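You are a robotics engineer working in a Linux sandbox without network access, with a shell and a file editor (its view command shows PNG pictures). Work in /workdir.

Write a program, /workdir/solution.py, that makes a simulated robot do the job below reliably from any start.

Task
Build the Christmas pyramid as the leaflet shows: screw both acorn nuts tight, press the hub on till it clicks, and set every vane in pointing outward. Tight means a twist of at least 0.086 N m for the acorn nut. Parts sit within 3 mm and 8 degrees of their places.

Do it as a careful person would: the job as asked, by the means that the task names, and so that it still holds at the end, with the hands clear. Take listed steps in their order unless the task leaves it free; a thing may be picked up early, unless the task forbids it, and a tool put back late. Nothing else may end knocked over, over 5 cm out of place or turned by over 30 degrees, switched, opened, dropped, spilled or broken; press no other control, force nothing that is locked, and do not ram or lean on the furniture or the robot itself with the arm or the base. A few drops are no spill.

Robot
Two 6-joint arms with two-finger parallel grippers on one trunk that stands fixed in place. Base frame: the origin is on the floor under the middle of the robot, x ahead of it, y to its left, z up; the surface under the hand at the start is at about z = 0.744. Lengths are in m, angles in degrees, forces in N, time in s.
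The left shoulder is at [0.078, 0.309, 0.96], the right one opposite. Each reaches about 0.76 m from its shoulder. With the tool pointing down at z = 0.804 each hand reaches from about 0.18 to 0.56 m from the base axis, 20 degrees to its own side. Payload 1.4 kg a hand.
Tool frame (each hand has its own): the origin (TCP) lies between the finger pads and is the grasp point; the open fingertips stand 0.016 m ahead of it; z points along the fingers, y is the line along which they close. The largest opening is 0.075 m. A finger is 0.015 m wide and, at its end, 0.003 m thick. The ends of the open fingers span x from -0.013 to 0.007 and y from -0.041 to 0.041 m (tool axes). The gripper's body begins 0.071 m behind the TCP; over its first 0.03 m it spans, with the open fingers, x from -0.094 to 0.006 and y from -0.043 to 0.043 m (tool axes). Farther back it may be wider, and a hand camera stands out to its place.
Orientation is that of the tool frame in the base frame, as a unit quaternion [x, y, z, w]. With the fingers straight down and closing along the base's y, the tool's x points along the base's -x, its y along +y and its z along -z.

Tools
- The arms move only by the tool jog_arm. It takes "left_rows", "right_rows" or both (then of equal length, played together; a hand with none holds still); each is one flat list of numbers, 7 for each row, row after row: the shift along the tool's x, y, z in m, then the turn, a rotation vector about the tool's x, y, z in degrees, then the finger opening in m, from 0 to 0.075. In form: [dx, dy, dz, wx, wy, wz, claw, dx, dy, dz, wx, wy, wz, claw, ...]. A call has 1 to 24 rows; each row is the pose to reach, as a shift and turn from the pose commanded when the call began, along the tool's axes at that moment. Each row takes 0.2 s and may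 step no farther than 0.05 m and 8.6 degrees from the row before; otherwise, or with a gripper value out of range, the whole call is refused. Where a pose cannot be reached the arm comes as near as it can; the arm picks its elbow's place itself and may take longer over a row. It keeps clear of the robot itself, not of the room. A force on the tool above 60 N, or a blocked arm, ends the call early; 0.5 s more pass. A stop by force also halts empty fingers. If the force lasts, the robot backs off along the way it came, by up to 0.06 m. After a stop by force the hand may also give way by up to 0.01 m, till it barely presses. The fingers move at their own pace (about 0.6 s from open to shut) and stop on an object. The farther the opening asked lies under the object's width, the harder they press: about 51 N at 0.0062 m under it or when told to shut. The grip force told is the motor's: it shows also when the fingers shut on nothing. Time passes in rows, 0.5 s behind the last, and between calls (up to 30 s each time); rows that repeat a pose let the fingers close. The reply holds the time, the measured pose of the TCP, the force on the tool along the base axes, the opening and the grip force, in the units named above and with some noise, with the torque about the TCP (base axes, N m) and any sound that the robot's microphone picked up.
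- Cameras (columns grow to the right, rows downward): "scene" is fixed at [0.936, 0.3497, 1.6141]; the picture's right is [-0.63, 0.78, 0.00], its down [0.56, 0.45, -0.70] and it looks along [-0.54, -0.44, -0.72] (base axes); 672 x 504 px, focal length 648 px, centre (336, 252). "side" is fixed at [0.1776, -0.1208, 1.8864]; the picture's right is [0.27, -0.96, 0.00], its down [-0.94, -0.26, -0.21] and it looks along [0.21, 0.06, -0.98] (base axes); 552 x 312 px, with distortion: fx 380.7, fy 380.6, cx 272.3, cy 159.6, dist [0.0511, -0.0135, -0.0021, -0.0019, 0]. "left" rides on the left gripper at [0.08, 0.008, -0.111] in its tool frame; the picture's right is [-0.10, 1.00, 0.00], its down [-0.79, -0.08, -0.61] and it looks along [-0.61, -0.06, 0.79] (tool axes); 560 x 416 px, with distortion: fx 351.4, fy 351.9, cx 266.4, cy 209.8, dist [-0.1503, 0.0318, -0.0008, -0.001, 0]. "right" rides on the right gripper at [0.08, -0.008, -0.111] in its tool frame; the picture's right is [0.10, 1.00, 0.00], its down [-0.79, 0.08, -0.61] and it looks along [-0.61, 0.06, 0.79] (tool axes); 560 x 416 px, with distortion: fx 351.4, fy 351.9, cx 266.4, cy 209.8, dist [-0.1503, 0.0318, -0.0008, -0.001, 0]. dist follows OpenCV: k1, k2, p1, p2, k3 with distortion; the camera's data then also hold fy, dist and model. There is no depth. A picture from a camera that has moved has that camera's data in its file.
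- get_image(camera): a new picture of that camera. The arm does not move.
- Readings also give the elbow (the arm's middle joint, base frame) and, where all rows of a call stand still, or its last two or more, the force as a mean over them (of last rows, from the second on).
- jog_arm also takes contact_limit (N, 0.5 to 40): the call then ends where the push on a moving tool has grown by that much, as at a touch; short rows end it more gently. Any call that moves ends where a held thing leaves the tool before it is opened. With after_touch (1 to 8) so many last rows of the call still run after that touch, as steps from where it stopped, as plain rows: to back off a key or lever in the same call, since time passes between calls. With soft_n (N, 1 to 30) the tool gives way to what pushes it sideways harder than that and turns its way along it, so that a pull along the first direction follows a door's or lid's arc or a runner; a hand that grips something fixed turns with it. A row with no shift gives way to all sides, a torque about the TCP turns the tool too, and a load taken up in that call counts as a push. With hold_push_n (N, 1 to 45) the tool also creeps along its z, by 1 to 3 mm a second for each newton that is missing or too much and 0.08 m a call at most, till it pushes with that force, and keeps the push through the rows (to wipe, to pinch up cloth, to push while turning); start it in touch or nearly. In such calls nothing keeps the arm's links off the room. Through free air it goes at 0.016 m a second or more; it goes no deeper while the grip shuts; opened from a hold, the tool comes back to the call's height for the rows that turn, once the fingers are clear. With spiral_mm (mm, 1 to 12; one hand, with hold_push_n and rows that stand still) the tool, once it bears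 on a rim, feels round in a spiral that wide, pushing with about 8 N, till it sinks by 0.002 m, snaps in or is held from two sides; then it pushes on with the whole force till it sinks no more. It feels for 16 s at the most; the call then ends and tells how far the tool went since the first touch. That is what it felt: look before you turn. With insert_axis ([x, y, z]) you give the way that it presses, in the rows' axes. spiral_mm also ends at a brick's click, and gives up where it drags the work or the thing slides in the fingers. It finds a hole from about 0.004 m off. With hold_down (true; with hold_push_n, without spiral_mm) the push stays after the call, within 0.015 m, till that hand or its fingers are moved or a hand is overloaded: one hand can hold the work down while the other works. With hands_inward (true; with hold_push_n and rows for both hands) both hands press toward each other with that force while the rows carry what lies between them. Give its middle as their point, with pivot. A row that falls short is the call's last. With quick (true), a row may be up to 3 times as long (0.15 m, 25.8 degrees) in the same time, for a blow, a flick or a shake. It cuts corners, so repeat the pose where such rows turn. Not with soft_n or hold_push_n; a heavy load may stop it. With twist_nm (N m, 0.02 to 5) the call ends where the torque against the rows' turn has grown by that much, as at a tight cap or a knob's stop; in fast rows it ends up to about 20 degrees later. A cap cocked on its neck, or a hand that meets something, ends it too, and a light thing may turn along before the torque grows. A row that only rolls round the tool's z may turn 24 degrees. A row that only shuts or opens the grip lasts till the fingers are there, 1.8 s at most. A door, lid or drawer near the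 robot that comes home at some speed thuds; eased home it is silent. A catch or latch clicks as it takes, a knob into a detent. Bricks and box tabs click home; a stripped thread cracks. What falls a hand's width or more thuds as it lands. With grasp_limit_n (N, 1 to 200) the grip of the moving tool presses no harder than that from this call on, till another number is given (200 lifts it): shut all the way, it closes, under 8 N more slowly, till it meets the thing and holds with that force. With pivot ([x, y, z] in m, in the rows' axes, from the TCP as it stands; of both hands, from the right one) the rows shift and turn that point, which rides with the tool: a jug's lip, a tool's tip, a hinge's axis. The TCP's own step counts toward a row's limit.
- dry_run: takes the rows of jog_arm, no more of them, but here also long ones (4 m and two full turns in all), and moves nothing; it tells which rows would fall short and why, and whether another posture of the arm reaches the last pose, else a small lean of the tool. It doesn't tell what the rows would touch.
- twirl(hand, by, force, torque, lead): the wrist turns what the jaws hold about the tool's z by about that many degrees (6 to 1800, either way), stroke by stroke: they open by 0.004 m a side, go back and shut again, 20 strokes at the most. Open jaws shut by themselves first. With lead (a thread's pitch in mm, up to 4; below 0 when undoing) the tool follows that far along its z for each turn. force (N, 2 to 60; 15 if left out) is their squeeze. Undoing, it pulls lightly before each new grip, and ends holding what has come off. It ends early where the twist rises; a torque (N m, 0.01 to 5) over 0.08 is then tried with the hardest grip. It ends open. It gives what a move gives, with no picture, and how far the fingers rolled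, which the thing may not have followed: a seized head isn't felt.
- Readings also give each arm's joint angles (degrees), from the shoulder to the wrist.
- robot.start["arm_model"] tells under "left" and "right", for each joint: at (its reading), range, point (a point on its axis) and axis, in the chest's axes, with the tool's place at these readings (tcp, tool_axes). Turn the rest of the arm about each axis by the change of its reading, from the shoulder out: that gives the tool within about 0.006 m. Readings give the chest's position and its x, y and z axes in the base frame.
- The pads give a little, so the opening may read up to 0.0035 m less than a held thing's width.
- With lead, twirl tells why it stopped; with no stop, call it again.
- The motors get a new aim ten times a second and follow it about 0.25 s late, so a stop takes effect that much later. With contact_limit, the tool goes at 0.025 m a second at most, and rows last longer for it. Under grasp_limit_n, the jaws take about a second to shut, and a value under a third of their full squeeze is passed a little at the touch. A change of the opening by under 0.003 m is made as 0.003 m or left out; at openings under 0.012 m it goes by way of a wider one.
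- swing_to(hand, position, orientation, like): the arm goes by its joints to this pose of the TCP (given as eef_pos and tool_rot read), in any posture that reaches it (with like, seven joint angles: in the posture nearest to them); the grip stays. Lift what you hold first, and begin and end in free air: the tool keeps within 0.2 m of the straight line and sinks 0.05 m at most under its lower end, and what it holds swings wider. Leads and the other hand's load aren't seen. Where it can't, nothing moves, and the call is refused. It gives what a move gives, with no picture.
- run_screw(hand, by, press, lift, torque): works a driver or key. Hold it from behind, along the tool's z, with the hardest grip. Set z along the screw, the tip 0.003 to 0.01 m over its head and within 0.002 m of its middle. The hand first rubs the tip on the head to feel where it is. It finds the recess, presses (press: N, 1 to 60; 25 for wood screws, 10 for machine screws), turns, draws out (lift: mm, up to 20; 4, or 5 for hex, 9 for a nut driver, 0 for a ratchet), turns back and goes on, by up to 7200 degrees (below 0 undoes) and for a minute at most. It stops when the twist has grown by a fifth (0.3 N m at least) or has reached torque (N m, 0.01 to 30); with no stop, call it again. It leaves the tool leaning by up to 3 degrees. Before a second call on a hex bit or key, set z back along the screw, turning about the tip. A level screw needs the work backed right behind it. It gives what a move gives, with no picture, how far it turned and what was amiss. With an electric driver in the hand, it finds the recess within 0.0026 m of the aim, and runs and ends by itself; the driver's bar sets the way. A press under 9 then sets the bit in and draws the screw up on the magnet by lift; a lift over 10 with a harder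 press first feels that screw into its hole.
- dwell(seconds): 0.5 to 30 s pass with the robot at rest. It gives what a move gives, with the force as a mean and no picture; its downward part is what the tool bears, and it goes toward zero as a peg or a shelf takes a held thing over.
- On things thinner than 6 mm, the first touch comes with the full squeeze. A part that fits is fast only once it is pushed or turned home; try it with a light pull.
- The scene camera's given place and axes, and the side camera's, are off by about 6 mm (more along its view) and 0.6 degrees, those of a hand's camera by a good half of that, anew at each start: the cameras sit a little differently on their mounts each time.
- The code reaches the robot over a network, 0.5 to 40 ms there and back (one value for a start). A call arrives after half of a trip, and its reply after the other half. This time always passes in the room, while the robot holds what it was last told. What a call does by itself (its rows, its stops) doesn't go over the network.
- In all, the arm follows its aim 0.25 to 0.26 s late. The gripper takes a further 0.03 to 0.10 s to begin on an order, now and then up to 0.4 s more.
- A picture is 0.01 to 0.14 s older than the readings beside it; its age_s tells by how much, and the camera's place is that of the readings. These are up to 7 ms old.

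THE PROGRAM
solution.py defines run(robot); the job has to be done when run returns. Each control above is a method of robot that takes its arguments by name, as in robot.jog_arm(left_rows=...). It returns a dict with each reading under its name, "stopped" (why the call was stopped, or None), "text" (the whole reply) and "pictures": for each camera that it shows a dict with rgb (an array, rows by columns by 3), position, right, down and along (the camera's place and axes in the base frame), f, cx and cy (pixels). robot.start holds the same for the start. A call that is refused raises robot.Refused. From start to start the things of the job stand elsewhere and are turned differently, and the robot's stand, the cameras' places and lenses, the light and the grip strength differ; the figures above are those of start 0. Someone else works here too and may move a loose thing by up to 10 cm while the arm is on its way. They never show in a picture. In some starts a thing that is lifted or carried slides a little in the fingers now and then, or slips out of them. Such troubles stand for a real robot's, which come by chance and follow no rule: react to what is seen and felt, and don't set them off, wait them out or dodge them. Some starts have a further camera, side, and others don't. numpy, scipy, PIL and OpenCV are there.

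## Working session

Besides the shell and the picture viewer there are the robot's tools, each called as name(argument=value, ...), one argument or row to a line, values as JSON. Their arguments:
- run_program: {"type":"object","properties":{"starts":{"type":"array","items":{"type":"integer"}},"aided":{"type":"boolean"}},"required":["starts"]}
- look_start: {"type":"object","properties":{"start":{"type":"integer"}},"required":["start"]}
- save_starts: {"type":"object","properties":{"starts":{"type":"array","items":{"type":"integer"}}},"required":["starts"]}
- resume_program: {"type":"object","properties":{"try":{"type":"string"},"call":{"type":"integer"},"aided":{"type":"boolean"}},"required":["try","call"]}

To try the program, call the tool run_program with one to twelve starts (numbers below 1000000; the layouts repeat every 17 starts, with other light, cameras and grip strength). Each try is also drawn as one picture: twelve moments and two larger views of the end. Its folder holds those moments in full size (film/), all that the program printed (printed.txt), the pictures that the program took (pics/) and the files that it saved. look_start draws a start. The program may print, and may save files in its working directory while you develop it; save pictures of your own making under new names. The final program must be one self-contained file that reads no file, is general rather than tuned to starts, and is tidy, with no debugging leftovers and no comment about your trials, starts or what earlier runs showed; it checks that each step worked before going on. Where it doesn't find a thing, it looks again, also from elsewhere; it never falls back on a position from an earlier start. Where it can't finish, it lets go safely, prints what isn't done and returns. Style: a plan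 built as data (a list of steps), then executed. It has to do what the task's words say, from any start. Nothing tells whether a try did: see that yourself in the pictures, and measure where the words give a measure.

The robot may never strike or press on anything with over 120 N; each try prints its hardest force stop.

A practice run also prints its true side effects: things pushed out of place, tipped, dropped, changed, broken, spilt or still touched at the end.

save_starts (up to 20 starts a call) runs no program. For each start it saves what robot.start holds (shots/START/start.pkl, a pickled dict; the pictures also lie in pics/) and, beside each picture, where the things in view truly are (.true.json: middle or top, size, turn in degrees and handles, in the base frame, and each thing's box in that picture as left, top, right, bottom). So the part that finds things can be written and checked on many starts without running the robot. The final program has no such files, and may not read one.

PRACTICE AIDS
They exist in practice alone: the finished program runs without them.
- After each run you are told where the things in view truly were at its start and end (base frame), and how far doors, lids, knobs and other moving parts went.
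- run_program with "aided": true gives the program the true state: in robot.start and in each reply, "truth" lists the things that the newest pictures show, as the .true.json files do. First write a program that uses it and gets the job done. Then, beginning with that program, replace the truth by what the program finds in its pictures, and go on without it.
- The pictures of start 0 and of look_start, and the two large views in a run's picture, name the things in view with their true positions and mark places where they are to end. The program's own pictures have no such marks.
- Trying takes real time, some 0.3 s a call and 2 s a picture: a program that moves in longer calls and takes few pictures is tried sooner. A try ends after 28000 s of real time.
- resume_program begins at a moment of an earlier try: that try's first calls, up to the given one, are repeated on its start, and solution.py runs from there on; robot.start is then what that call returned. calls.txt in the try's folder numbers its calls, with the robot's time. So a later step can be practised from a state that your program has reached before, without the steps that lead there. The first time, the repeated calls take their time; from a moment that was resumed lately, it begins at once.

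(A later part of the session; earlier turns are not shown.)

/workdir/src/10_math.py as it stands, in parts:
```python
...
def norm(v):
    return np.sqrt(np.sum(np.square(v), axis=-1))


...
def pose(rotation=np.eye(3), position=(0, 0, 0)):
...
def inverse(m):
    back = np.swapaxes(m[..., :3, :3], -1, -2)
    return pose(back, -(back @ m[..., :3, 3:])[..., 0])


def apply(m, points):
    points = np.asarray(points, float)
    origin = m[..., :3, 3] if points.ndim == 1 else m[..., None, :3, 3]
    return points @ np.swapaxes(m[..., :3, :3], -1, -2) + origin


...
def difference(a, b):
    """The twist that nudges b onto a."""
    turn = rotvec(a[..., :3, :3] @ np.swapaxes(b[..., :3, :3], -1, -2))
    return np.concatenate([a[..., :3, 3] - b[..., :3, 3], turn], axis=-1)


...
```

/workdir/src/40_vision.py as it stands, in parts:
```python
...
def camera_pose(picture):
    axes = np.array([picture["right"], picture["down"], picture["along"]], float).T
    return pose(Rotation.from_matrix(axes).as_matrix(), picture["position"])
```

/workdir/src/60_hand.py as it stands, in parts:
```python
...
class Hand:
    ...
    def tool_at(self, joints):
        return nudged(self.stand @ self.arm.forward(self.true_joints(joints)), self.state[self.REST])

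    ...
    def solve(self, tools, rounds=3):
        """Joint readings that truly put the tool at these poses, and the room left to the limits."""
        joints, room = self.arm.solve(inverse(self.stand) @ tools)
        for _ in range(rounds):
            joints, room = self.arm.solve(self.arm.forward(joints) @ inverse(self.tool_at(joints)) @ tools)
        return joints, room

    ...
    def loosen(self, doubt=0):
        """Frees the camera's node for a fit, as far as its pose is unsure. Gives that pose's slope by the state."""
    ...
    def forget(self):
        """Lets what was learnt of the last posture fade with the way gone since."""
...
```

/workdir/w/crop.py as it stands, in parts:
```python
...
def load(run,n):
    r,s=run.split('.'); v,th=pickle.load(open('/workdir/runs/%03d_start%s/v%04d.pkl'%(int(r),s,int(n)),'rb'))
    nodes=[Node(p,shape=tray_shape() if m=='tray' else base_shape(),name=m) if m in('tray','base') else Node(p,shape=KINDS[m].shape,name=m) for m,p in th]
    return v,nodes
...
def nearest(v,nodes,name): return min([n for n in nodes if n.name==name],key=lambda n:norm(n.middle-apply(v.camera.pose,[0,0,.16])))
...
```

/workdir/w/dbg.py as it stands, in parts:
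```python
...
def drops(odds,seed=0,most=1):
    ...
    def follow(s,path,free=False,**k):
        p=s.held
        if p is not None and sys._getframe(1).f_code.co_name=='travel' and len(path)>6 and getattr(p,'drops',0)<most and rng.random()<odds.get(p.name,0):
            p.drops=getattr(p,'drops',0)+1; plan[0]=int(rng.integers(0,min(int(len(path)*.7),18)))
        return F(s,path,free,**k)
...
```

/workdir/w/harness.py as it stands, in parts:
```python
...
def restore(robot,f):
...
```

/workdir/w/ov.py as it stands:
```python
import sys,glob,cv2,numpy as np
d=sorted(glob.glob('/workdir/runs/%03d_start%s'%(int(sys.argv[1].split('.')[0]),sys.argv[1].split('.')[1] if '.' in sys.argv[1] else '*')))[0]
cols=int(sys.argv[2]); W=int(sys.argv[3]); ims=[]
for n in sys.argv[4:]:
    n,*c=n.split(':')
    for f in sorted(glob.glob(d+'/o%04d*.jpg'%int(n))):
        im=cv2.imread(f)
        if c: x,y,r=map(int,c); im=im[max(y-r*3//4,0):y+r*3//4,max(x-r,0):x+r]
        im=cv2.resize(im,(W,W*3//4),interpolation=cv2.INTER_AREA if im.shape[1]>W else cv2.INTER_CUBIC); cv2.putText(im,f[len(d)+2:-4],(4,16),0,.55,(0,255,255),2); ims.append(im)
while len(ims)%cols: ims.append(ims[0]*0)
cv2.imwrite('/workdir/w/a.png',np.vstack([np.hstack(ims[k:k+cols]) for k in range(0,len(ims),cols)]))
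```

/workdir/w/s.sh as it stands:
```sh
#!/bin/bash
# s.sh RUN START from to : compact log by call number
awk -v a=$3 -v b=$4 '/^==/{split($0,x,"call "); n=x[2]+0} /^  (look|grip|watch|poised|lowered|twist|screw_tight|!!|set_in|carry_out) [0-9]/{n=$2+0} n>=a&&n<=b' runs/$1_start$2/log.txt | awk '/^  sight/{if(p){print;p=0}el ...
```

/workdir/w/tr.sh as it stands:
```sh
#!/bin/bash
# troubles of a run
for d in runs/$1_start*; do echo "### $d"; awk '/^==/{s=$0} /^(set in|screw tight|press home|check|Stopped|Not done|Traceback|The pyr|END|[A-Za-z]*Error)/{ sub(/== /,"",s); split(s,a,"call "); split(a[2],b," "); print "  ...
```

run_program(
  starts=[86,74,76,77,81,73],
)

```text
start 86: the program ran to its end; ended at 1923 s after 873 calls; force stops 0; side effects: none; picture: runs/042_start86/film.png
truly, at the start (base frame, m): carousel with spindle middle [0.505, 0.116, 0.828], turned -57.0 degrees; turned angel middle [0.36, 0.215, 0.773], turned 146.0 degrees; turned spruce middle [0.532, 0.373, 0.746], turned 12.0 degrees; turned pillar middle [0.52, 0.217, 0.822], turned -87.0 degrees; turned pillar middle [0.517, 0.277, 0.822], turned -87.0 degrees; cross beam middle [0.286, -0.095, 0.762], turned -87.0 degrees; pyramid vane middle [0.506, -0.265, 0.775], turned 3.0 degrees; pyramid vane middle [0.509, -0.344, 0.775], turned 3.0 degrees; pyramid vane middle [0.513, -0.424, 0.775], turned 3.0 degrees; pyramid vane middle [0.356, -0.272, 0.775], turned 3.0 degrees; pyramid vane middle [0.36, -0.352, 0.775], turned 3.0 degrees; pyramid vane middle [0.364, -0.432, 0.775], turned 3.0 degrees; wax tea light middle [0.303, 0.056, 0.757], turned -87.0 degrees; wax tea light middle [0.251, 0.303, 0.757], turned 43.0 degrees; wax tea light middle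 [0.284, 0.226, 0.757], turned 105.0 degrees; wax tea light middle [0.396, 0.319, 0.753], turned 1.0 degrees
truly, at the end (base frame, m): carousel with spindle middle [0.454, -0.087, 0.849], turned -171.0 degrees; turned angel middle [0.449, -0.056, 0.797], turned -94.0 degrees; turned spruce middle [0.458, -0.117, 0.797], turned -52.0 degrees; turned pillar middle [0.432, -0.157, 0.826], turned -110.0 degrees; turned pillar middle [0.475, -0.016, 0.826], turned -110.0 degrees; cross beam middle [0.454, -0.087, 0.884], turned 74.0 degrees; pyramid vane middle [0.494, -0.138, 0.934], turned -52.0 degrees; pyramid vane middle [0.389, -0.096, 0.935], turned -172.0 degrees; pyramid vane middle [0.478, -0.026, 0.935], turned 68.0 degrees; pyramid vane middle [0.519, -0.077, 0.935], turned 8.0 degrees; pyramid vane middle [0.429, -0.147, 0.935], turned -112.0 degrees; pyramid vane middle [0.413, -0.035, 0.935], turned 128.0 degrees; wax tea light middle [0.501, -0.154, 0.769], turned -143.0 degrees; wax tea light middle [0.376, -0.116, 0.769], turned -146.0 degrees; wax tea light middle [0.531, -0.057, 0.769], turned 177.0 degrees; wax tea light middle [0.406, -0.018, 0.769], turned 108.0 degrees

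start 74: the program ran to its end; ended at 2972 s after 1475 calls; force stops 0; side effects: none; picture: runs/042_start74/film.png
truly, at the start (base frame, m): carousel with spindle middle [0.622, 0.17, 0.835], turned -66.0 degrees; turned angel middle [0.607, 0.422, 0.755], turned 159.0 degrees; turned spruce middle [0.5, 0.375, 0.781], turned 133.0 degrees; turned pillar middle [0.653, 0.267, 0.83], turned -96.0 degrees; turned pillar middle [0.66, 0.326, 0.83], turned -96.0 degrees; cross beam middle [0.372, -0.004, 0.77], turned -96.0 degrees; pyramid vane middle [0.561, -0.206, 0.782], turned -6.0 degrees; pyramid vane middle [0.552, -0.285, 0.782], turned -6.0 degrees; pyramid vane middle [0.543, -0.365, 0.782], turned -6.0 degrees; pyramid vane middle [0.412, -0.189, 0.782], turned -6.0 degrees; pyramid vane middle [0.403, -0.269, 0.782], turned -6.0 degrees; pyramid vane middle [0.394, -0.348, 0.782], turned -6.0 degrees; wax tea light middle [0.377, 0.13, 0.765], turned 150.0 degrees; wax tea light middle [0.42, 0.212, 0.765], turned -96.0 degrees; wax tea light middle [0.428, 0.282, 0.765], turned -96.0 degrees; wax tea light middle [0.54, 0.314, 0.765], turned -150.0 degrees
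truly, at the end (base frame, m): carousel with spindle middle [0.527, -0.019, 0.856], turned 156.0 degrees; turned angel middle [0.514, -0.048, 0.805], turned 157.0 degrees; turned spruce middle [0.54, 0.008, 0.805], turned 69.0 degrees; turned pillar middle [0.518, -0.093, 0.834], turned -101.0 degrees; turned pillar middle [0.536, 0.054, 0.834], turned -100.0 degrees; cross beam middle [0.528, -0.019, 0.892], turned -97.0 degrees; pyramid vane middle [0.467, 0.007, 0.943], turned 157.0 degrees; pyramid vane middle [0.535, -0.084, 0.942], turned -83.0 degrees; pyramid vane middle [0.475, -0.058, 0.942], turned -143.0 degrees; pyramid vane middle [0.52, 0.046, 0.942], turned 97.0 degrees; pyramid vane middle [0.587, -0.046, 0.942], turned -23.0 degrees; pyramid vane middle [0.58, 0.02, 0.942], turned 37.0 degrees; wax tea light middle [0.586, -0.079, 0.777], turned 114.0 degrees; wax tea light middle [0.456, -0.063, 0.777], turned -163.0 degrees; wax tea light middle [0.599, 0.024, 0.777], turned -41.0 degrees; wax tea light middle [0.468, 0.039, 0.777], turned -13.0 degrees

start 76: the program ran to its end; ended at 1971 s after 948 calls; force stops 0; side effects: none; picture: runs/042_start76/film.png
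truly, at the start (base frame, m): carousel with spindle middle [0.63, 0.099, 0.828], turned -67.0 degrees; turned angel middle [0.582, 0.206, 0.774], turned -97.0 degrees; turned spruce middle [0.464, 0.28, 0.774], turned 98.0 degrees; turned pillar middle [0.661, 0.196, 0.823], turned -97.0 degrees; turned pillar middle [0.668, 0.256, 0.823], turned -97.0 degrees; cross beam middle [0.379, -0.073, 0.763], turned -97.0 degrees; pyramid vane middle [0.567, -0.276, 0.776], turned -7.0 degrees; pyramid vane middle [0.558, -0.355, 0.776], turned -7.0 degrees; pyramid vane middle [0.548, -0.435, 0.776], turned -7.0 degrees; pyramid vane middle [0.418, -0.258, 0.776], turned -7.0 degrees; pyramid vane middle [0.409, -0.338, 0.776], turned -7.0 degrees; pyramid vane middle [0.399, -0.417, 0.776], turned -7.0 degrees; wax tea light middle [0.39, 0.293, 0.754], turned 177.0 degrees; wax tea light middle [0.405, 0.15, 0.758], turned 173.0 degrees; wax tea light middle [0.436, 0.213, 0.758], turned -97.0 degrees; wax tea light middle [0.536, 0.311, 0.758], turned 148.0 degrees
truly, at the end (base frame, m): carousel with spindle middle [0.539, -0.094, 0.849], turned -147.0 degrees; turned angel middle [0.556, -0.12, 0.798], turned -19.0 degrees; turned spruce middle [0.522, -0.068, 0.798], turned 71.0 degrees; turned pillar middle [0.534, -0.168, 0.827], turned -97.0 degrees; turned pillar middle [0.544, -0.02, 0.827], turned -96.0 degrees; cross beam middle [0.539, -0.094, 0.885], turned -94.0 degrees; pyramid vane middle [0.48, -0.122, 0.936], turned -155.0 degrees; pyramid vane middle [0.485, -0.057, 0.936], turned 145.0 degrees; pyramid vane middle [0.533, -0.159, 0.936], turned -95.0 degrees; pyramid vane middle [0.545, -0.029, 0.936], turned 85.0 degrees; pyramid vane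 middle [0.593, -0.132, 0.936], turned -35.0 degrees; pyramid vane middle [0.598, -0.066, 0.936], turned 25.0 degrees; wax tea light middle [0.477, -0.038, 0.77], turned -104.0 degrees; wax tea light middle [0.601, -0.15, 0.77], turned 167.0 degrees; wax tea light middle [0.608, -0.048, 0.77], turned -161.0 degrees; wax tea light middle [0.47, -0.141, 0.77], turned 76.0 degrees

start 77: the program ran to its end; ended at 961 s after 393 calls; force stops 0; side effects: none; picture: runs/042_start77/film.png
truly, at the start (base frame, m): carousel with spindle middle [0.633, 0.006, 0.838], turned -64.0 degrees; turned angel middle [0.501, 0.253, 0.757], turned -177.0 degrees; turned spruce middle [0.569, 0.206, 0.784], turned 94.0 degrees; turned pillar middle [0.66, 0.104, 0.833], turned -94.0 degrees; turned pillar middle [0.664, 0.164, 0.833], turned -94.0 degrees; cross beam middle [0.39, -0.178, 0.773], turned -94.0 degrees; pyramid vane middle [0.587, -0.372, 0.785], turned -4.0 degrees; pyramid vane middle [0.581, -0.452, 0.785], turned -4.0 degrees; pyramid vane middle [0.575, -0.532, 0.785], turned -4.0 degrees; pyramid vane middle [0.437, -0.361, 0.785], turned -4.0 degrees; pyramid vane middle [0.432, -0.441, 0.785], turned -4.0 degrees; pyramid vane middle [0.426, -0.521, 0.785], turned -4.0 degrees; wax tea light middle [0.425, -0.03, 0.768], turned -94.0 degrees; wax tea light middle [0.43, 0.04, 0.768], turned -94.0 degrees; wax tea light middle [0.435, 0.11, 0.768], turned -94.0 degrees; wax tea light middle [0.433, 0.204, 0.768], turned 79.0 degrees
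truly, at the end (base frame, m): carousel with spindle middle [0.548, -0.189, 0.859], turned -43.0 degrees; turned angel middle [0.527, -0.212, 0.808], turned 30.0 degrees; turned spruce middle [0.569, -0.167, 0.808], turned 88.0 degrees; turned pillar middle [0.66, 0.104, 0.833], turned -94.0 degrees; turned pillar middle [0.664, 0.164, 0.833], turned -94.0 degrees; cross beam middle [0.39, -0.178, 0.773], turned -94.0 degrees; pyramid vane middle [0.587, -0.372, 0.785], turned -4.0 degrees; pyramid vane middle [0.581, -0.452, 0.785], turned -4.0 degrees; pyramid vane middle [0.575, -0.532, 0.785], turned -4.0 degrees; pyramid vane middle [0.437, -0.361, 0.785], turned -4.0 degrees; pyramid vane middle [0.432, -0.441, 0.785], turned -4.0 degrees; pyramid vane middle [0.426, -0.521, 0.785], turned -4.0 degrees; wax tea light middle [0.422, -0.031, 0.768], turned -155.0 degrees; wax tea light middle [0.43, 0.04, 0.768], turned -94.0 degrees; wax tea light middle [0.435, 0.11, 0.768], turned -94.0 degrees; wax tea light middle [0.433, 0.204, 0.768], turned 79.0 degrees

start 81: the program ran to its end; ended at 1785 s after 803 calls; force stops 0; side effects: none; picture: runs/042_start81/film.png
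truly, at the start (base frame, m): carousel with spindle middle [0.539, 0.122, 0.832], turned 91.0 degrees; turned angel middle [0.377, 0.259, 0.778], turned 55.0 degrees; turned spruce middle [0.43, 0.252, 0.778], turned 178.0 degrees; turned pillar middle [0.56, 0.195, 0.827], turned -93.0 degrees; turned pillar middle [0.563, 0.255, 0.827], turned -93.0 degrees; cross beam middle [0.295, -0.091, 0.767], turned -93.0 degrees; pyramid vane middle [0.496, -0.282, 0.78], turned -3.0 degrees; pyramid vane middle [0.491, -0.362, 0.78], turned -3.0 degrees; pyramid vane middle [0.487, -0.442, 0.78], turned -3.0 degrees; pyramid vane middle [0.346, -0.274, 0.78], turned -3.0 degrees; pyramid vane middle [0.342, -0.354, 0.78], turned -3.0 degrees; pyramid vane middle [0.337, -0.434, 0.78], turned -3.0 degrees; wax tea light middle [0.327, 0.057, 0.762], turned -93.0 degrees; wax tea light middle [0.315, 0.254, 0.762], turned -76.0 degrees; wax tea light middle [0.531, 0.317, 0.75], turned 89.0 degrees; wax tea light middle [0.356, 0.321, 0.756], turned 46.0 degrees
truly, at the end (base frame, m): carousel with spindle middle [0.45, -0.098, 0.853], turned -139.0 degrees; turned angel middle [0.43, -0.075, 0.802], turned -82.0 degrees; turned spruce middle [0.47, -0.122, 0.802], turned 84.0 degrees; turned pillar middle [0.444, -0.172, 0.831], turned -99.0 degrees; turned pillar middle [0.457, -0.025, 0.831], turned -98.0 degrees; cross beam middle [0.451, -0.099, 0.889], turned -95.0 degrees; pyramid vane middle [0.454, -0.033, 0.94], turned 87.0 degrees; pyramid vane middle [0.508, -0.068, 0.94], turned 27.0 degrees; pyramid vane middle [0.395, -0.063, 0.94], turned 147.0 degrees; pyramid vane middle [0.505, -0.134, 0.94], turned -33.0 degrees; pyramid vane middle [0.392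, -0.129, 0.94], turned -153.0 degrees; pyramid vane middle [0.447, -0.164, 0.94], turned -93.0 degrees; wax tea light middle [0.511, -0.155, 0.774], turned -133.0 degrees; wax tea light middle [0.52, -0.053, 0.774], turned -47.0 degrees; wax tea light middle [0.39, -0.042, 0.774], turned 64.0 degrees; wax tea light middle [0.381, -0.143, 0.774], turned -67.0 degrees

start 73: the program ran to its end; ended at 1807 s after 823 calls; force stops 0; side effects: none; picture: runs/042_start73/film.png
truly, at the start (base frame, m): carousel with spindle middle [0.452, 0.184, 0.825], turned -60.0 degrees; turned angel middle [0.424, 0.4, 0.759], turned 21.0 degrees; turned spruce middle [0.412, 0.326, 0.771], turned 71.0 degrees; turned pillar middle [0.472, 0.285, 0.82], turned -90.0 degrees; turned pillar middle [0.471, 0.345, 0.82], turned -90.0 degrees; cross beam middle [0.224, -0.016, 0.76], turned -90.0 degrees; pyramid vane middle [0.435, -0.196, 0.772], turned 0.0 degrees; pyramid vane middle [0.435, -0.276, 0.772], turned 0.0 degrees; pyramid vane middle [0.435, -0.356, 0.772], turned 0.0 degrees; pyramid vane middle [0.285, -0.196, 0.772], turned 0.0 degrees; pyramid vane middle [0.285, -0.276, 0.772], turned 0.0 degrees; pyramid vane middle [0.285, -0.356, 0.772], turned 0.0 degrees; wax tea light middle [0.247, 0.134, 0.755], turned -90.0 degrees; wax tea light middle [0.191, 0.215, 0.75], turned 165.0 degrees; wax tea light middle [0.247, 0.274, 0.755], turned -90.0 degrees; wax tea light middle [0.264, 0.347, 0.755], turned -18.0 degrees
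truly, at the end (base frame, m): carousel with spindle middle [0.383, -0.016, 0.846], turned -17.0 degrees; turned angel middle [0.392, 0.014, 0.795], turned 72.0 degrees; turned spruce middle [0.374, -0.046, 0.795], turned -101.0 degrees; turned pillar middle [0.383, -0.09, 0.824], turned -93.0 degrees; turned pillar middle [0.384, 0.058, 0.824], turned -93.0 degrees; cross beam middle [0.384, -0.016, 0.882], turned -90.0 degrees; pyramid vane middle [0.351, 0.041, 0.932], turned 119.0 degrees; pyramid vane middle [0.318, -0.015, 0.932], turned 179.0 degrees; pyramid vane middle [0.417, 0.04, 0.932], turned 59.0 degrees; pyramid vane middle [0.35, -0.072, 0.932], turned -121.0 degrees; pyramid vane middle [0.449, -0.017, 0.932], turned -1.0 degrees; pyramid vane middle [0.415, -0.073, 0.932], turned -61.0 degrees; wax tea light middle [0.449, -0.068, 0.767], turned -115.0 degrees; wax tea light middle [0.449, 0.035, 0.767], turned -112.0 degrees; wax tea light middle [0.318, -0.067, 0.767], turned 129.0 degrees; wax tea light middle [0.319, 0.035, 0.767], turned 18.0 degrees
```

```bash
cd /workdir && bash w/tr.sh 042 | cut -c1-90; grep -c FORCED runs/042*/log.txt | sed 's/.*start//' | tr '\n' ' '
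```

```text
### runs/042_start73
  @812 The pyramid is built.
  @812 END wall 3135 cpu 150
### runs/042_start74
  @26 set in carousel: the carousel does not go in
  @103 set in carousel: the carousel does not go in
  @169 set in carousel: the carousel does not go in
  @235 set in carousel: the carousel does not go in
  @301 set in carousel: the carousel does not go in
  @523 set in tea light: the tea light is not where it was
  @1241 set in vane: the vane cannot be set down as it is held
  @1384 set in vane: the vane cannot be set down as it is held
  @1467 The pyramid is built.
  @1467 END wall 5168 cpu 248
### runs/042_start76
  @859 set in vane: the vane cannot be set down as it is held
  @939 The pyramid is built.
  @939 END wall 3577 cpu 157
### runs/042_start77
  @149 set in tea light: the tea light cannot be set down as it is held
  @172 set in tea light: the tea light cannot be set down as it is held
  @196 set in tea light: the tea light cannot be set down as it is held
  @220 set in tea light: the tea light cannot be set down as it is held
  @244 set in tea light: the tea light cannot be set down as it is held
  @268 set in tea light: the tea light cannot be set down as it is held
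  @293 set in tea light: the tea light cannot be set down as it is held
  @317 set in tea light: the tea light cannot be set down as it is held
  @341 set in tea light: the tea light cannot be set down as it is held
  @366 set in tea light: the tea light cannot be set down as it is held
  @366 Not done: set in tea light, set in tea light, set in tea light, set in tea light, s
  @366 END wall 1154 cpu 106
### runs/042_start81
  @794 The pyramid is built.
  @794 END wall 3046 cpu 143
### runs/042_start86
  @864 The pyramid is built.
  @864 END wall 3320 cpu 191
73/log.txt:0 74/log.txt:0 76/log.txt:0 77/log.txt:0 81/log.txt:0 86/log.txt:0 
```

```bash
cd /workdir && sed -i "s/sys._getframe(1).f_code.co_name=='travel'/'travel' in [sys._getframe(i).f_code.co_name for i in(1,2)]/" w/dbg.py; X="look" bash w/s.sh 042 74 26 60 | head -30; echo; X="look" bash w/s.sh 042 74 365 400 | head -24; echo; X="look" bash w/s.sh 042 77 149 200
```

```text
 find_shelf trunk q 0.65 59 [-8.8 0 0.5 0 0 -0.4] 0.81/17 0.59/42
== set in carousel attempt 0 call 26 t 68
 inspect nut [-29. 271. 1.] tilt 0
 examine 0.83 nut [-30 271. 0] tilt 0
 inspect nut [95. 412. -4.] tilt 11
 examine 0.79 nut [102. 416. -11.] tilt 0
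 inspect angel [29. 426. 2.] tilt 99
 examine 0.79 angel [28. 426. 2.] tilt 99
 choose take carousel L pose 0 grip 0 yaw 315 lean 58 cost 2.5
 pick carousel q 0.81 502 [-0.3 -0.1 -0.2 0.1 -0.5 0.2]
 grip 47 [-0.7 0.3 -0.8 0 0 0.1] w 12.9
 watch 50 2 angle 89 dist 298
 sight carousel q 0.76 854 [0.1 -0.1 -0.7 0.3 0 0.2] 0.77/315 0.65/539
 watch 57 2 angle 89 dist 298
 sight carousel q 0.76 856 [0 0 0 0.3 0 0.2] 0.76/317 0.67/539

== set in carousel attempt 5 call 368 t 791
 inspect carousel [69. 203. 0] tilt 1
 examine 0.84 carousel [68. 202. 1.] tilt 0
 choose take carousel L pose 0 grip 0 yaw 315 lean 58 cost 2.5
 pick carousel q 0.81 509 [1.2 0.7 -0.3 0.1 -0.7 1.2]
 grip 379 [0.1 0 -0.5 0 0.1 0] w 12.9
 watch 382 2 angle 89 dist 296
 sight carousel q 0.77 864 [-0.1 -0.1 0.1 0 -0.1 0] 0.76/323 0.68/541
 poised 392 [-1.3 0.7 -3. 0.2 0.2 0]
 lowered 397 True [-1.3 1.1 -0.8 0.3 0.3 0] w 12.9
 sight carousel q 0.75 871 [-0.6 0 1.7 0.3 -0.3 0.2] 0.71/336 0.62/535
 sits [0 -0.3 0.1 0.1 -0.3 0]

 follow carousel [-0.3 0 0.1 0.1 0 0.6] [0 -0.1 21.]
 still_there angel q 0.69 149 [-0.2 -0.1 -0.3 0.2 0 0] 0.77/56 0.65/93
== set in tea light attempt 0 call 149 t 356
 choose take tea light R pose 0 grip 0 yaw 165 lean 14 cost 1.5
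 pick tea light q 0.76 128 [-0.3 -0.4 -0.4 -0.5 0.2 -0.1]
 grip 157 [1.6 1.1 2.1 0.3 -0.4 0.1] w 36.6
 watch 162 2 angle 77 dist 400
 sight tea light q 0.79 139 [-2.3 0.6 1.7 -1. -1.6 0.6] 0.58/36 0.78/103
set in tea light: the tea light cannot be set down as it is held
 put_down [-136. 150 0] [0 0.01 1.]
 sight tea light q 0.87 101 [-0.6 0 -0.2 0.3 -1.2 -0.1]
== set in tea light attempt 1 call 172 t 423
 inspect tea light [-136. 150 0] tilt 1
 examine 0.73 tea light [-137. 150 1.] tilt 0
 choose take tea light R pose 0 grip 0 yaw 330 lean 14 cost 1.6
 pick tea light q 0.72 131 [-0.1 0.4 0.1 -0.2 -0.6 -0.2]
 grip 181 [1.7 2. 2.7 -0.1 -0.1 0.1] w 36.4
 watch 186 2 angle 56 dist 397
 sight tea light q 0.70 150 [0.5 0.4 3.3 -1.1 0.8 0.6] 0.43/37 0.73/113
set in tea light: the tea light cannot be set down as it is held
 put_down [-138. 150 1.] [-0.01 0 1.]
 sight tea light q 0.87 111 [-1. 0.1 1.5 0.8 -1.1 -0.1]
== set in tea light attempt 2 call 196 t 483
 inspect tea light [-138. 150 1.] tilt 1
 examine 0.73 tea light [-137. 150 1.] tilt 0
 choose take tea light R pose 0 grip 0 yaw 330 lean 14 cost 1.6
```

```bash
cd /workdir && bash w/s.sh 042 77 149 171 | head -30; bash w/s.sh 042 74 47 64; cd w;  export OMP_NUM_THREADS=1 OPENBLAS_NUM_THREADS=1; cat > t69.py <<'EOF'
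from crop import *
for run,ck,n,name,k in(('42.77','042_start77/ck_149.pkl',164,'tea light',1),('42.74','042_start74/ck_26.pkl',52,'carousel',0)):
    b,_=restore(None,ck); v,N=load(run,n); p=nearest(v,N,name); base=N[1]; h=b.hands[k]; T=v.camera.pose@inverse(h.eye); q,r=h.solve(T)
    print(apply(inverse(base.pose),p.position)/MM,p.axis,np.round(q/DEG),r/DEG,h.drag.T/DEG)
EOF
python t69.py
```

```text
 look 149 r q 0.73 [-0.2 1.7 -1.2 0 0 0.2] base [-1.2 0.5 0.2] 
 follow carousel [-0.3 0 0.1 0.1 0 0.6] [0 -0.1 21.]
 still_there angel q 0.69 149 [-0.2 -0.1 -0.3 0.2 0 0] 0.77/56 0.65/93
== set in tea light attempt 0 call 149 t 356
 choose take tea light R pose 0 grip 0 yaw 165 lean 14 cost 1.5
 look 154 r q 0.84 [0.5 -1.9 0.8 -0.1 -0.2 0] base [-0.2 0.8 0] 
 pick tea light q 0.76 128 [-0.3 -0.4 -0.4 -0.5 0.2 -0.1]
 grip 157 [1.6 1.1 2.1 0.3 -0.4 0.1] w 36.6
 watch 162 2 angle 77 dist 400
 look 163 l q 0.71 [0.7 0.2 0.7 0.1 -0.1 0] base [0.1 -0.3 0] 
 look 164 r q 0.62 [-1.8 0.2 -7.4 -0.4 1. 0] base [15. 0.5 0.1] 
 sight tea light q 0.79 139 [-2.3 0.6 1.7 -1. -1.6 0.6] 0.58/36 0.78/103
set in tea light: the tea light cannot be set down as it is held
 put_down [-136. 150 0] [0 0.01 1.]
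 look 169 r q 0.81 [1.5 -0.6 5.7 0.2 -0.8 0] base [-13.4 -1.1 0] 
 sight tea light q 0.87 101 [-0.6 0 -0.2 0.3 -1.2 -0.1]
 grip 47 [-0.7 0.3 -0.8 0 0 0.1] w 12.9
 watch 50 2 angle 89 dist 298
 look 51 r q 0.74 [1.7 -1.4 -0.5 0.1 0 0.2] base [0.1 1.2 0] 
 look 52 l q 0.78 [0.6 0.2 -0.4 -0.1 0.3 0] base [-0.2 -0.3 -0.2] 
 sight carousel q 0.76 854 [0.1 -0.1 -0.7 0.3 0 0.2] 0.77/315 0.65/539
 watch 57 2 angle 89 dist 298
 look 58 r q 0.74 [-0.1 0.2 0.1 0 0 0.1] base [0.2 0.3 0.1] 
 look 59 l q 0.79 [-0.4 0 -1. 0.1 0.1 -0.1] base [0 -0.2 -0.1] 
 sight carousel q 0.76 856 [0 0 0 0.3 0 0.2] 0.76/317 0.67/539
 watch 63 2 angle 89 dist 299
 look 64 r q 0.74 [-0.1 -0.1 -0.1 0 0.1 0] base [0 0.2 0.1] 
[ 48.8  -52.71  22.11] [0.02 0.   1.  ] [  6.  68.  36.  58.  86. -18.] 14.549369170877586 [[ 0.02 -0.01 -0.17  0.12 -0.01  0.03]
 [ 0.2   0.24  0.2   0.27  0.25  0.25]]
[-3.49  2.53 43.84] [ 0.03 -0.01  1.  ] [ 38.  37. 103. -18. 104.  12.] 70.04999555339674 [[ 0.02 -0.01 -0.09  0.05  0.04  0.05]
 [ 0.31  0.34  0.19  0.27  0.2   0.24]]
```

```bash
cd /workdir/w && python ov.py 42.77 2 600 163 164
```

```text
(no output)
```

View /workdir/w/a.png

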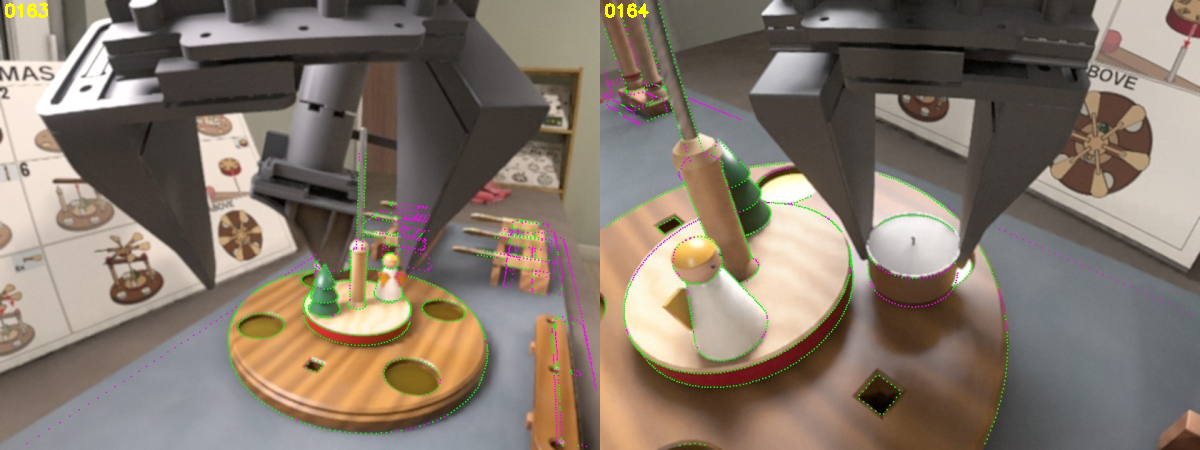

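```bash
cd /workdir/w; export OMP_NUM_THREADS=1 OPENBLAS_NUM_THREADS=1; cat > big.py <<'EOF'
import re,sys,glob,numpy as np
for d in sorted(glob.glob('/workdir/runs/%s_start*'%sys.argv[1])):
    o=[]
    for l in open(d+'/log.txt'):
        m=re.match(r'  look (\d+) (\w) q (\S+) \[(.*?)\] base \[(.*?)\]',l)
        if m:
            a,b=(np.array(m[k].split(),float) for k in(4,5)); A,B=np.linalg.norm(a[:3]),np.linalg.norm(b[:2])
            if int(m[1])>26 and(A>6 or B>6 or float(m[3])<.45): o.append('%s%s:q%s h%.0f b%.0f'%(m[1],m[2],m[3][1:],A,B))
    print(d[-2:],*o[:14],sep='  ')
EOF
python big.py 042; python big.py 038; cat > t70.py <<'EOF'
from crop import *
b,_=restore(None,'042_start77/ck_149.pkl'); h=b.hands[1]
for h in b.hands:
    print(np.round(h.state[:12]/DEG,1),np.round(tw(h.state[12:18]),1),np.round(tw(h.state[18:24]),1)); s=np.sqrt(np.diag(h.cov)); print(np.round(s[:12]/DEG,1),np.round(tw(s[12:18]),1))
h.joints=np.radians([6,68,36,58,86,-18]); h.forget(); h.loosen(); print(tw(np.sqrt(np.diag(h.camera.cov))))
for r in('042_start74','042_start76'):
    f=sorted(glob.glob('../runs/'+r+'/ck_*'),key=lambda f:int(f.split('_')[-1][:-4]))[-1]; b,_=restore(None,f[8:])
    for h in b.hands: print(np.round(h.state[:12]/DEG,1),np.round(tw(h.state[12:18]),1))
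EOF
python t70.py; grep "look .* r " ../runs/042_start77/log.txt | head -14 | sed -E 's/ +/ /g'
```

```text
73
74
76
77  94l:q.74 h6 b1  164r:q.62 h8 b15  169r:q.81 h6 b13  188r:q.64 h8 b15  193r:q.76 h7 b15  212r:q.66 h2 b14  217r:q.77 h3 b13  236r:q.65 h2 b13  241r:q.77 h3 b12  260r:q.65 h3 b11  265r:q.76 h3 b9  285r:q.64 h1 b13  290r:q.76 h1 b12  309r:q.65 h2 b13
81  152r:q.73 h6 b1  177r:q.73 h9 b1  366r:q.78 h7 b3  690r:q.76 h6 b1
86  637r:q.70 h0 b7
51
53  977r:q.71 h6 b0
54
55
56  369r:q.72 h0 b8
58  348l:q.00 h0 b0  523l:q.00 h0 b0
61
62
63  770r:q.79 h8 b3  811l:q.77 h7 b1  866r:q.44 h5 b0
65  183r:q.72 h2 b8  215r:q.83 h7 b0
66  110l:q.78 h8 b1
67
[ 0.   0.2 -0.5  3.2  0.7 -2.3  0.   2.1  0.1  6.1  3.9  0. ] [10.7 -4.7 -3.8 -0.2 -0.8  0.2] [-4.  -2.  -2.7 -0.1 -0.2 -0. ]
[0.  0.4 0.3 0.3 0.1 0.2 0.  0.5 0.8 1.4 3.  0. ] [0.7 0.7 1.7 0.1 0.2 0.1]
[ 0.   0.1  0.2  4.8 -0.6 -1.6  0.   0.8  1.   3.9  6.4  0. ] [21.1 -3.  -5.8  0.6 -0.8  0.1] [ 5.6 -0.4 -4.9  0.   0.  -0.1]
[0.  0.4 0.3 0.3 0.1 0.2 0.  0.6 0.9 1.5 3.6 0. ] [0.9 1.  1.6 0.1 0.2 0.1]
[1.14 1.26 1.21 0.23 0.24 0.25]
[ 0.   0.2 -0.1  1.5  0.7 -1.8  0.   1.1  0.9  2.8  9.4  0. ] [-3.   3.4 -1.6  0.  -0.8 -0.6]
[ 0.   0.2  0.2 -0.9 -0.8  1.9  0.   0.7  0.2  3.5  6.5  0. ] [-15.7   2.6   0.5  -0.   -0.6  -0.6]
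[ 0.   0.6 -0.2 -2.3 -0.7 -1.2  0.   1.3  0.2  3.9  9.   0. ] [-8.1  2.9 -0.5  0.1 -1.1  0.1]
[ 0.   0.2  0.1  0.7  0.5 -3.4  0.   1.1 -0.2  4.5  8.7  0. ] [ 7.2  3.3 -3.1  0.  -0.9  0.3]
 look 3 r q 0.80 [-0.2 -0.8 2.1 1.2 3.8 1.8] base [ 0.1 0.1 -0. ] 
 look 5 r q 0.80 [ 1. -1.3 0.9 -0.1 0. -0.2] base [ 0.3 0.3 -0.1] 
 look 26 r q 0.84 [ 1.8 -4.6 -2.8 -1. -0.7 0.3] base [0.4 0.2 0. ] 
 look 50 r q 0.77 [ 1.3 -2.3 1.4 -0.1 -0.4 -0.4] base [0.4 0.2 0.1] 
 look 59 r q 0.75 [ 0.5 -1.3 -3.7 0.1 0.4 0. ] base [-0.1 0.7 0.2] 
 look 67 r q 0.75 [ 0. 0.1 -0.1 -0. -0. 0.1] base [-0.1 0.2 0.2] 
 look 77 r q 0.75 [ 0.3 -0.2 2.3 0.1 -0.4 0.1] base [-0.3 0.5 -0. ] 
 look 81 r q 0.77 [ 0.4 1. -1.1 -0.1 0.3 -0.1] base [-0.3 0. -0. ] 
 look 93 r q 0.79 [-3.3 0.1 0. -0.2 0.2 -0.4] base [0. 0.6 0. ] 
 look 100 r q 0.72 [-0.3 0.2 0.1 0. -0.1 0. ] base [ 0.2 1.5 -0. ] 
 look 104 r q 0.75 [ 0.3 0.3 -0. -0. 0.1 0. ] base [-1.5 0.6 0.1] 
 look 124 r q 0.80 [ 2.1 0. 0.2 -0.1 -0.1 0.3] base [ 0.4 -1.5 0.1] 
 look 126 r q 0.75 [-0.3 -0.4 0. -0. -0. -0.1] base [-0.6 0.6 -0.2] 
 look 129 r q 0.75 [-1.1 0.3 0.2 0.2 0.1 -0. ] base [ 0.2 -0.4 -0. ] 
```

```bash
cd /workdir/w; export OMP_NUM_THREADS=1 OPENBLAS_NUM_THREADS=1; sed -n 157,166p ../runs/042_start77/calls.txt | tr '\n' ';'; K=$(head -164 ../runs/042_start77/calls.txt | grep -c get_image); echo $K; ls ../runs/042_start77/pics | grep json | sed -n "$((K-1)),$((K+5))p" | tr '\n' ' '; cat > t71.py <<'EOF'
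from crop import *
b,_=restore(None,'042_start77/ck_149.pkl'); h=b.hands[1]; v,N=load('42.77',164); h.state[24:]=0
for f in sorted(glob.glob('../runs/042_start77/pics/*right.json')):
    j=json.load(open(f)); T=camera_pose(j)@inverse(h.mount); q,_=h.arm.solve(T)
    if q[1]>60*DEG: print(f[-14:],np.round(q/DEG,1),np.round(T[:3,3]/MM),np.round(tw(difference(v.camera.pose@inverse(h.eye),h.tool_at(q))),1),np.round(apply(inverse(b.base.pose),apply(h.tool_at(q),PAD))/MM))
EOF
python t71.py
```

```text
157 382.1 s jog_arm;158 384.2 s jog_arm;159 389.8 s jog_arm;160 392.1 s jog_arm;161 397.5 s jog_arm;162 399.1 s jog_arm;163 399.1 s get_image;164 399.5 s get_image;165 405.8 s jog_arm;166 407.3 s jog_arm;47
177_right.json 180_left.json 181_right.json 187_right.json 197_left.json 198_right.json 204_right.json 198_right.json [  6.   67.   37.6  56.9  85.9 -17.9] [ 609. -244.  818.] [-0.1  0.4 -6.6 -0.5  0.9 -0.1] [ 65. -50.  45.]
225_right.json [ 5.9 67.7 35.7 57.2 93.4 11.4] [ 613. -244.  821.] [-3.2 -0.2 -9.1 -0.3  1.1 30.1] [ 69. -51.  48.]
251_right.json [ 6.  66.7 36.9 56.8 93.4 11.5] [ 612. -244.  824.] [ -2.2  -0.4 -12.8  -0.3   1.4  30.1] [ 68. -51.  51.]
277_right.json [ 6.1 65.4 39.4 55.9 91.9  4.6] [ 608. -244.  825.] [  1.8  -0.6 -13.3  -0.1   1.1  22.9] [ 64. -51.  52.]
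303_right.json [ 5.9 66.3 37.6 55.8 91.8  4.4] [ 613. -245.  825.] [ -3.9   0.6 -12.8  -0.3   1.9  22.9] [ 69. -51.  52.]
329_right.json [ 6.2 65.6 39.1 55.5 91.7  4.4] [ 610. -243.  824.] [ -0.3  -1.3 -12.1  -0.3   1.4  22.7] [ 66. -50.  51.]
355_right.json [ 6.  66.1 37.9 55.9 91.7  4.5] [ 612. -244.  825.] [ -2.8  -0.3 -13.5  -0.4   1.7  22.9] [ 68. -51.  52.]
380_right.json [ 6.  66.4 37.8 56.8 91.8  4.3] [ 608. -245.  822.] [  1.3   0.5 -10.7   0.    0.7  22.7] [ 64. -52.  49.]
406_right.json [ 5.9 66.4 37.9 56.  89.9 -3.3] [ 611. -245.  823.] [ -1.8   1.1 -11.1  -0.2   1.4  15. ] [ 67. -52.  50.]
432_right.json [ 5.9 66.9 36.2 56.7 91.6  4.4] [ 613. -244.  825.] [ -4.1   0.3 -13.5  -0.4   1.6  22.9] [ 70. -51.  52.]
```

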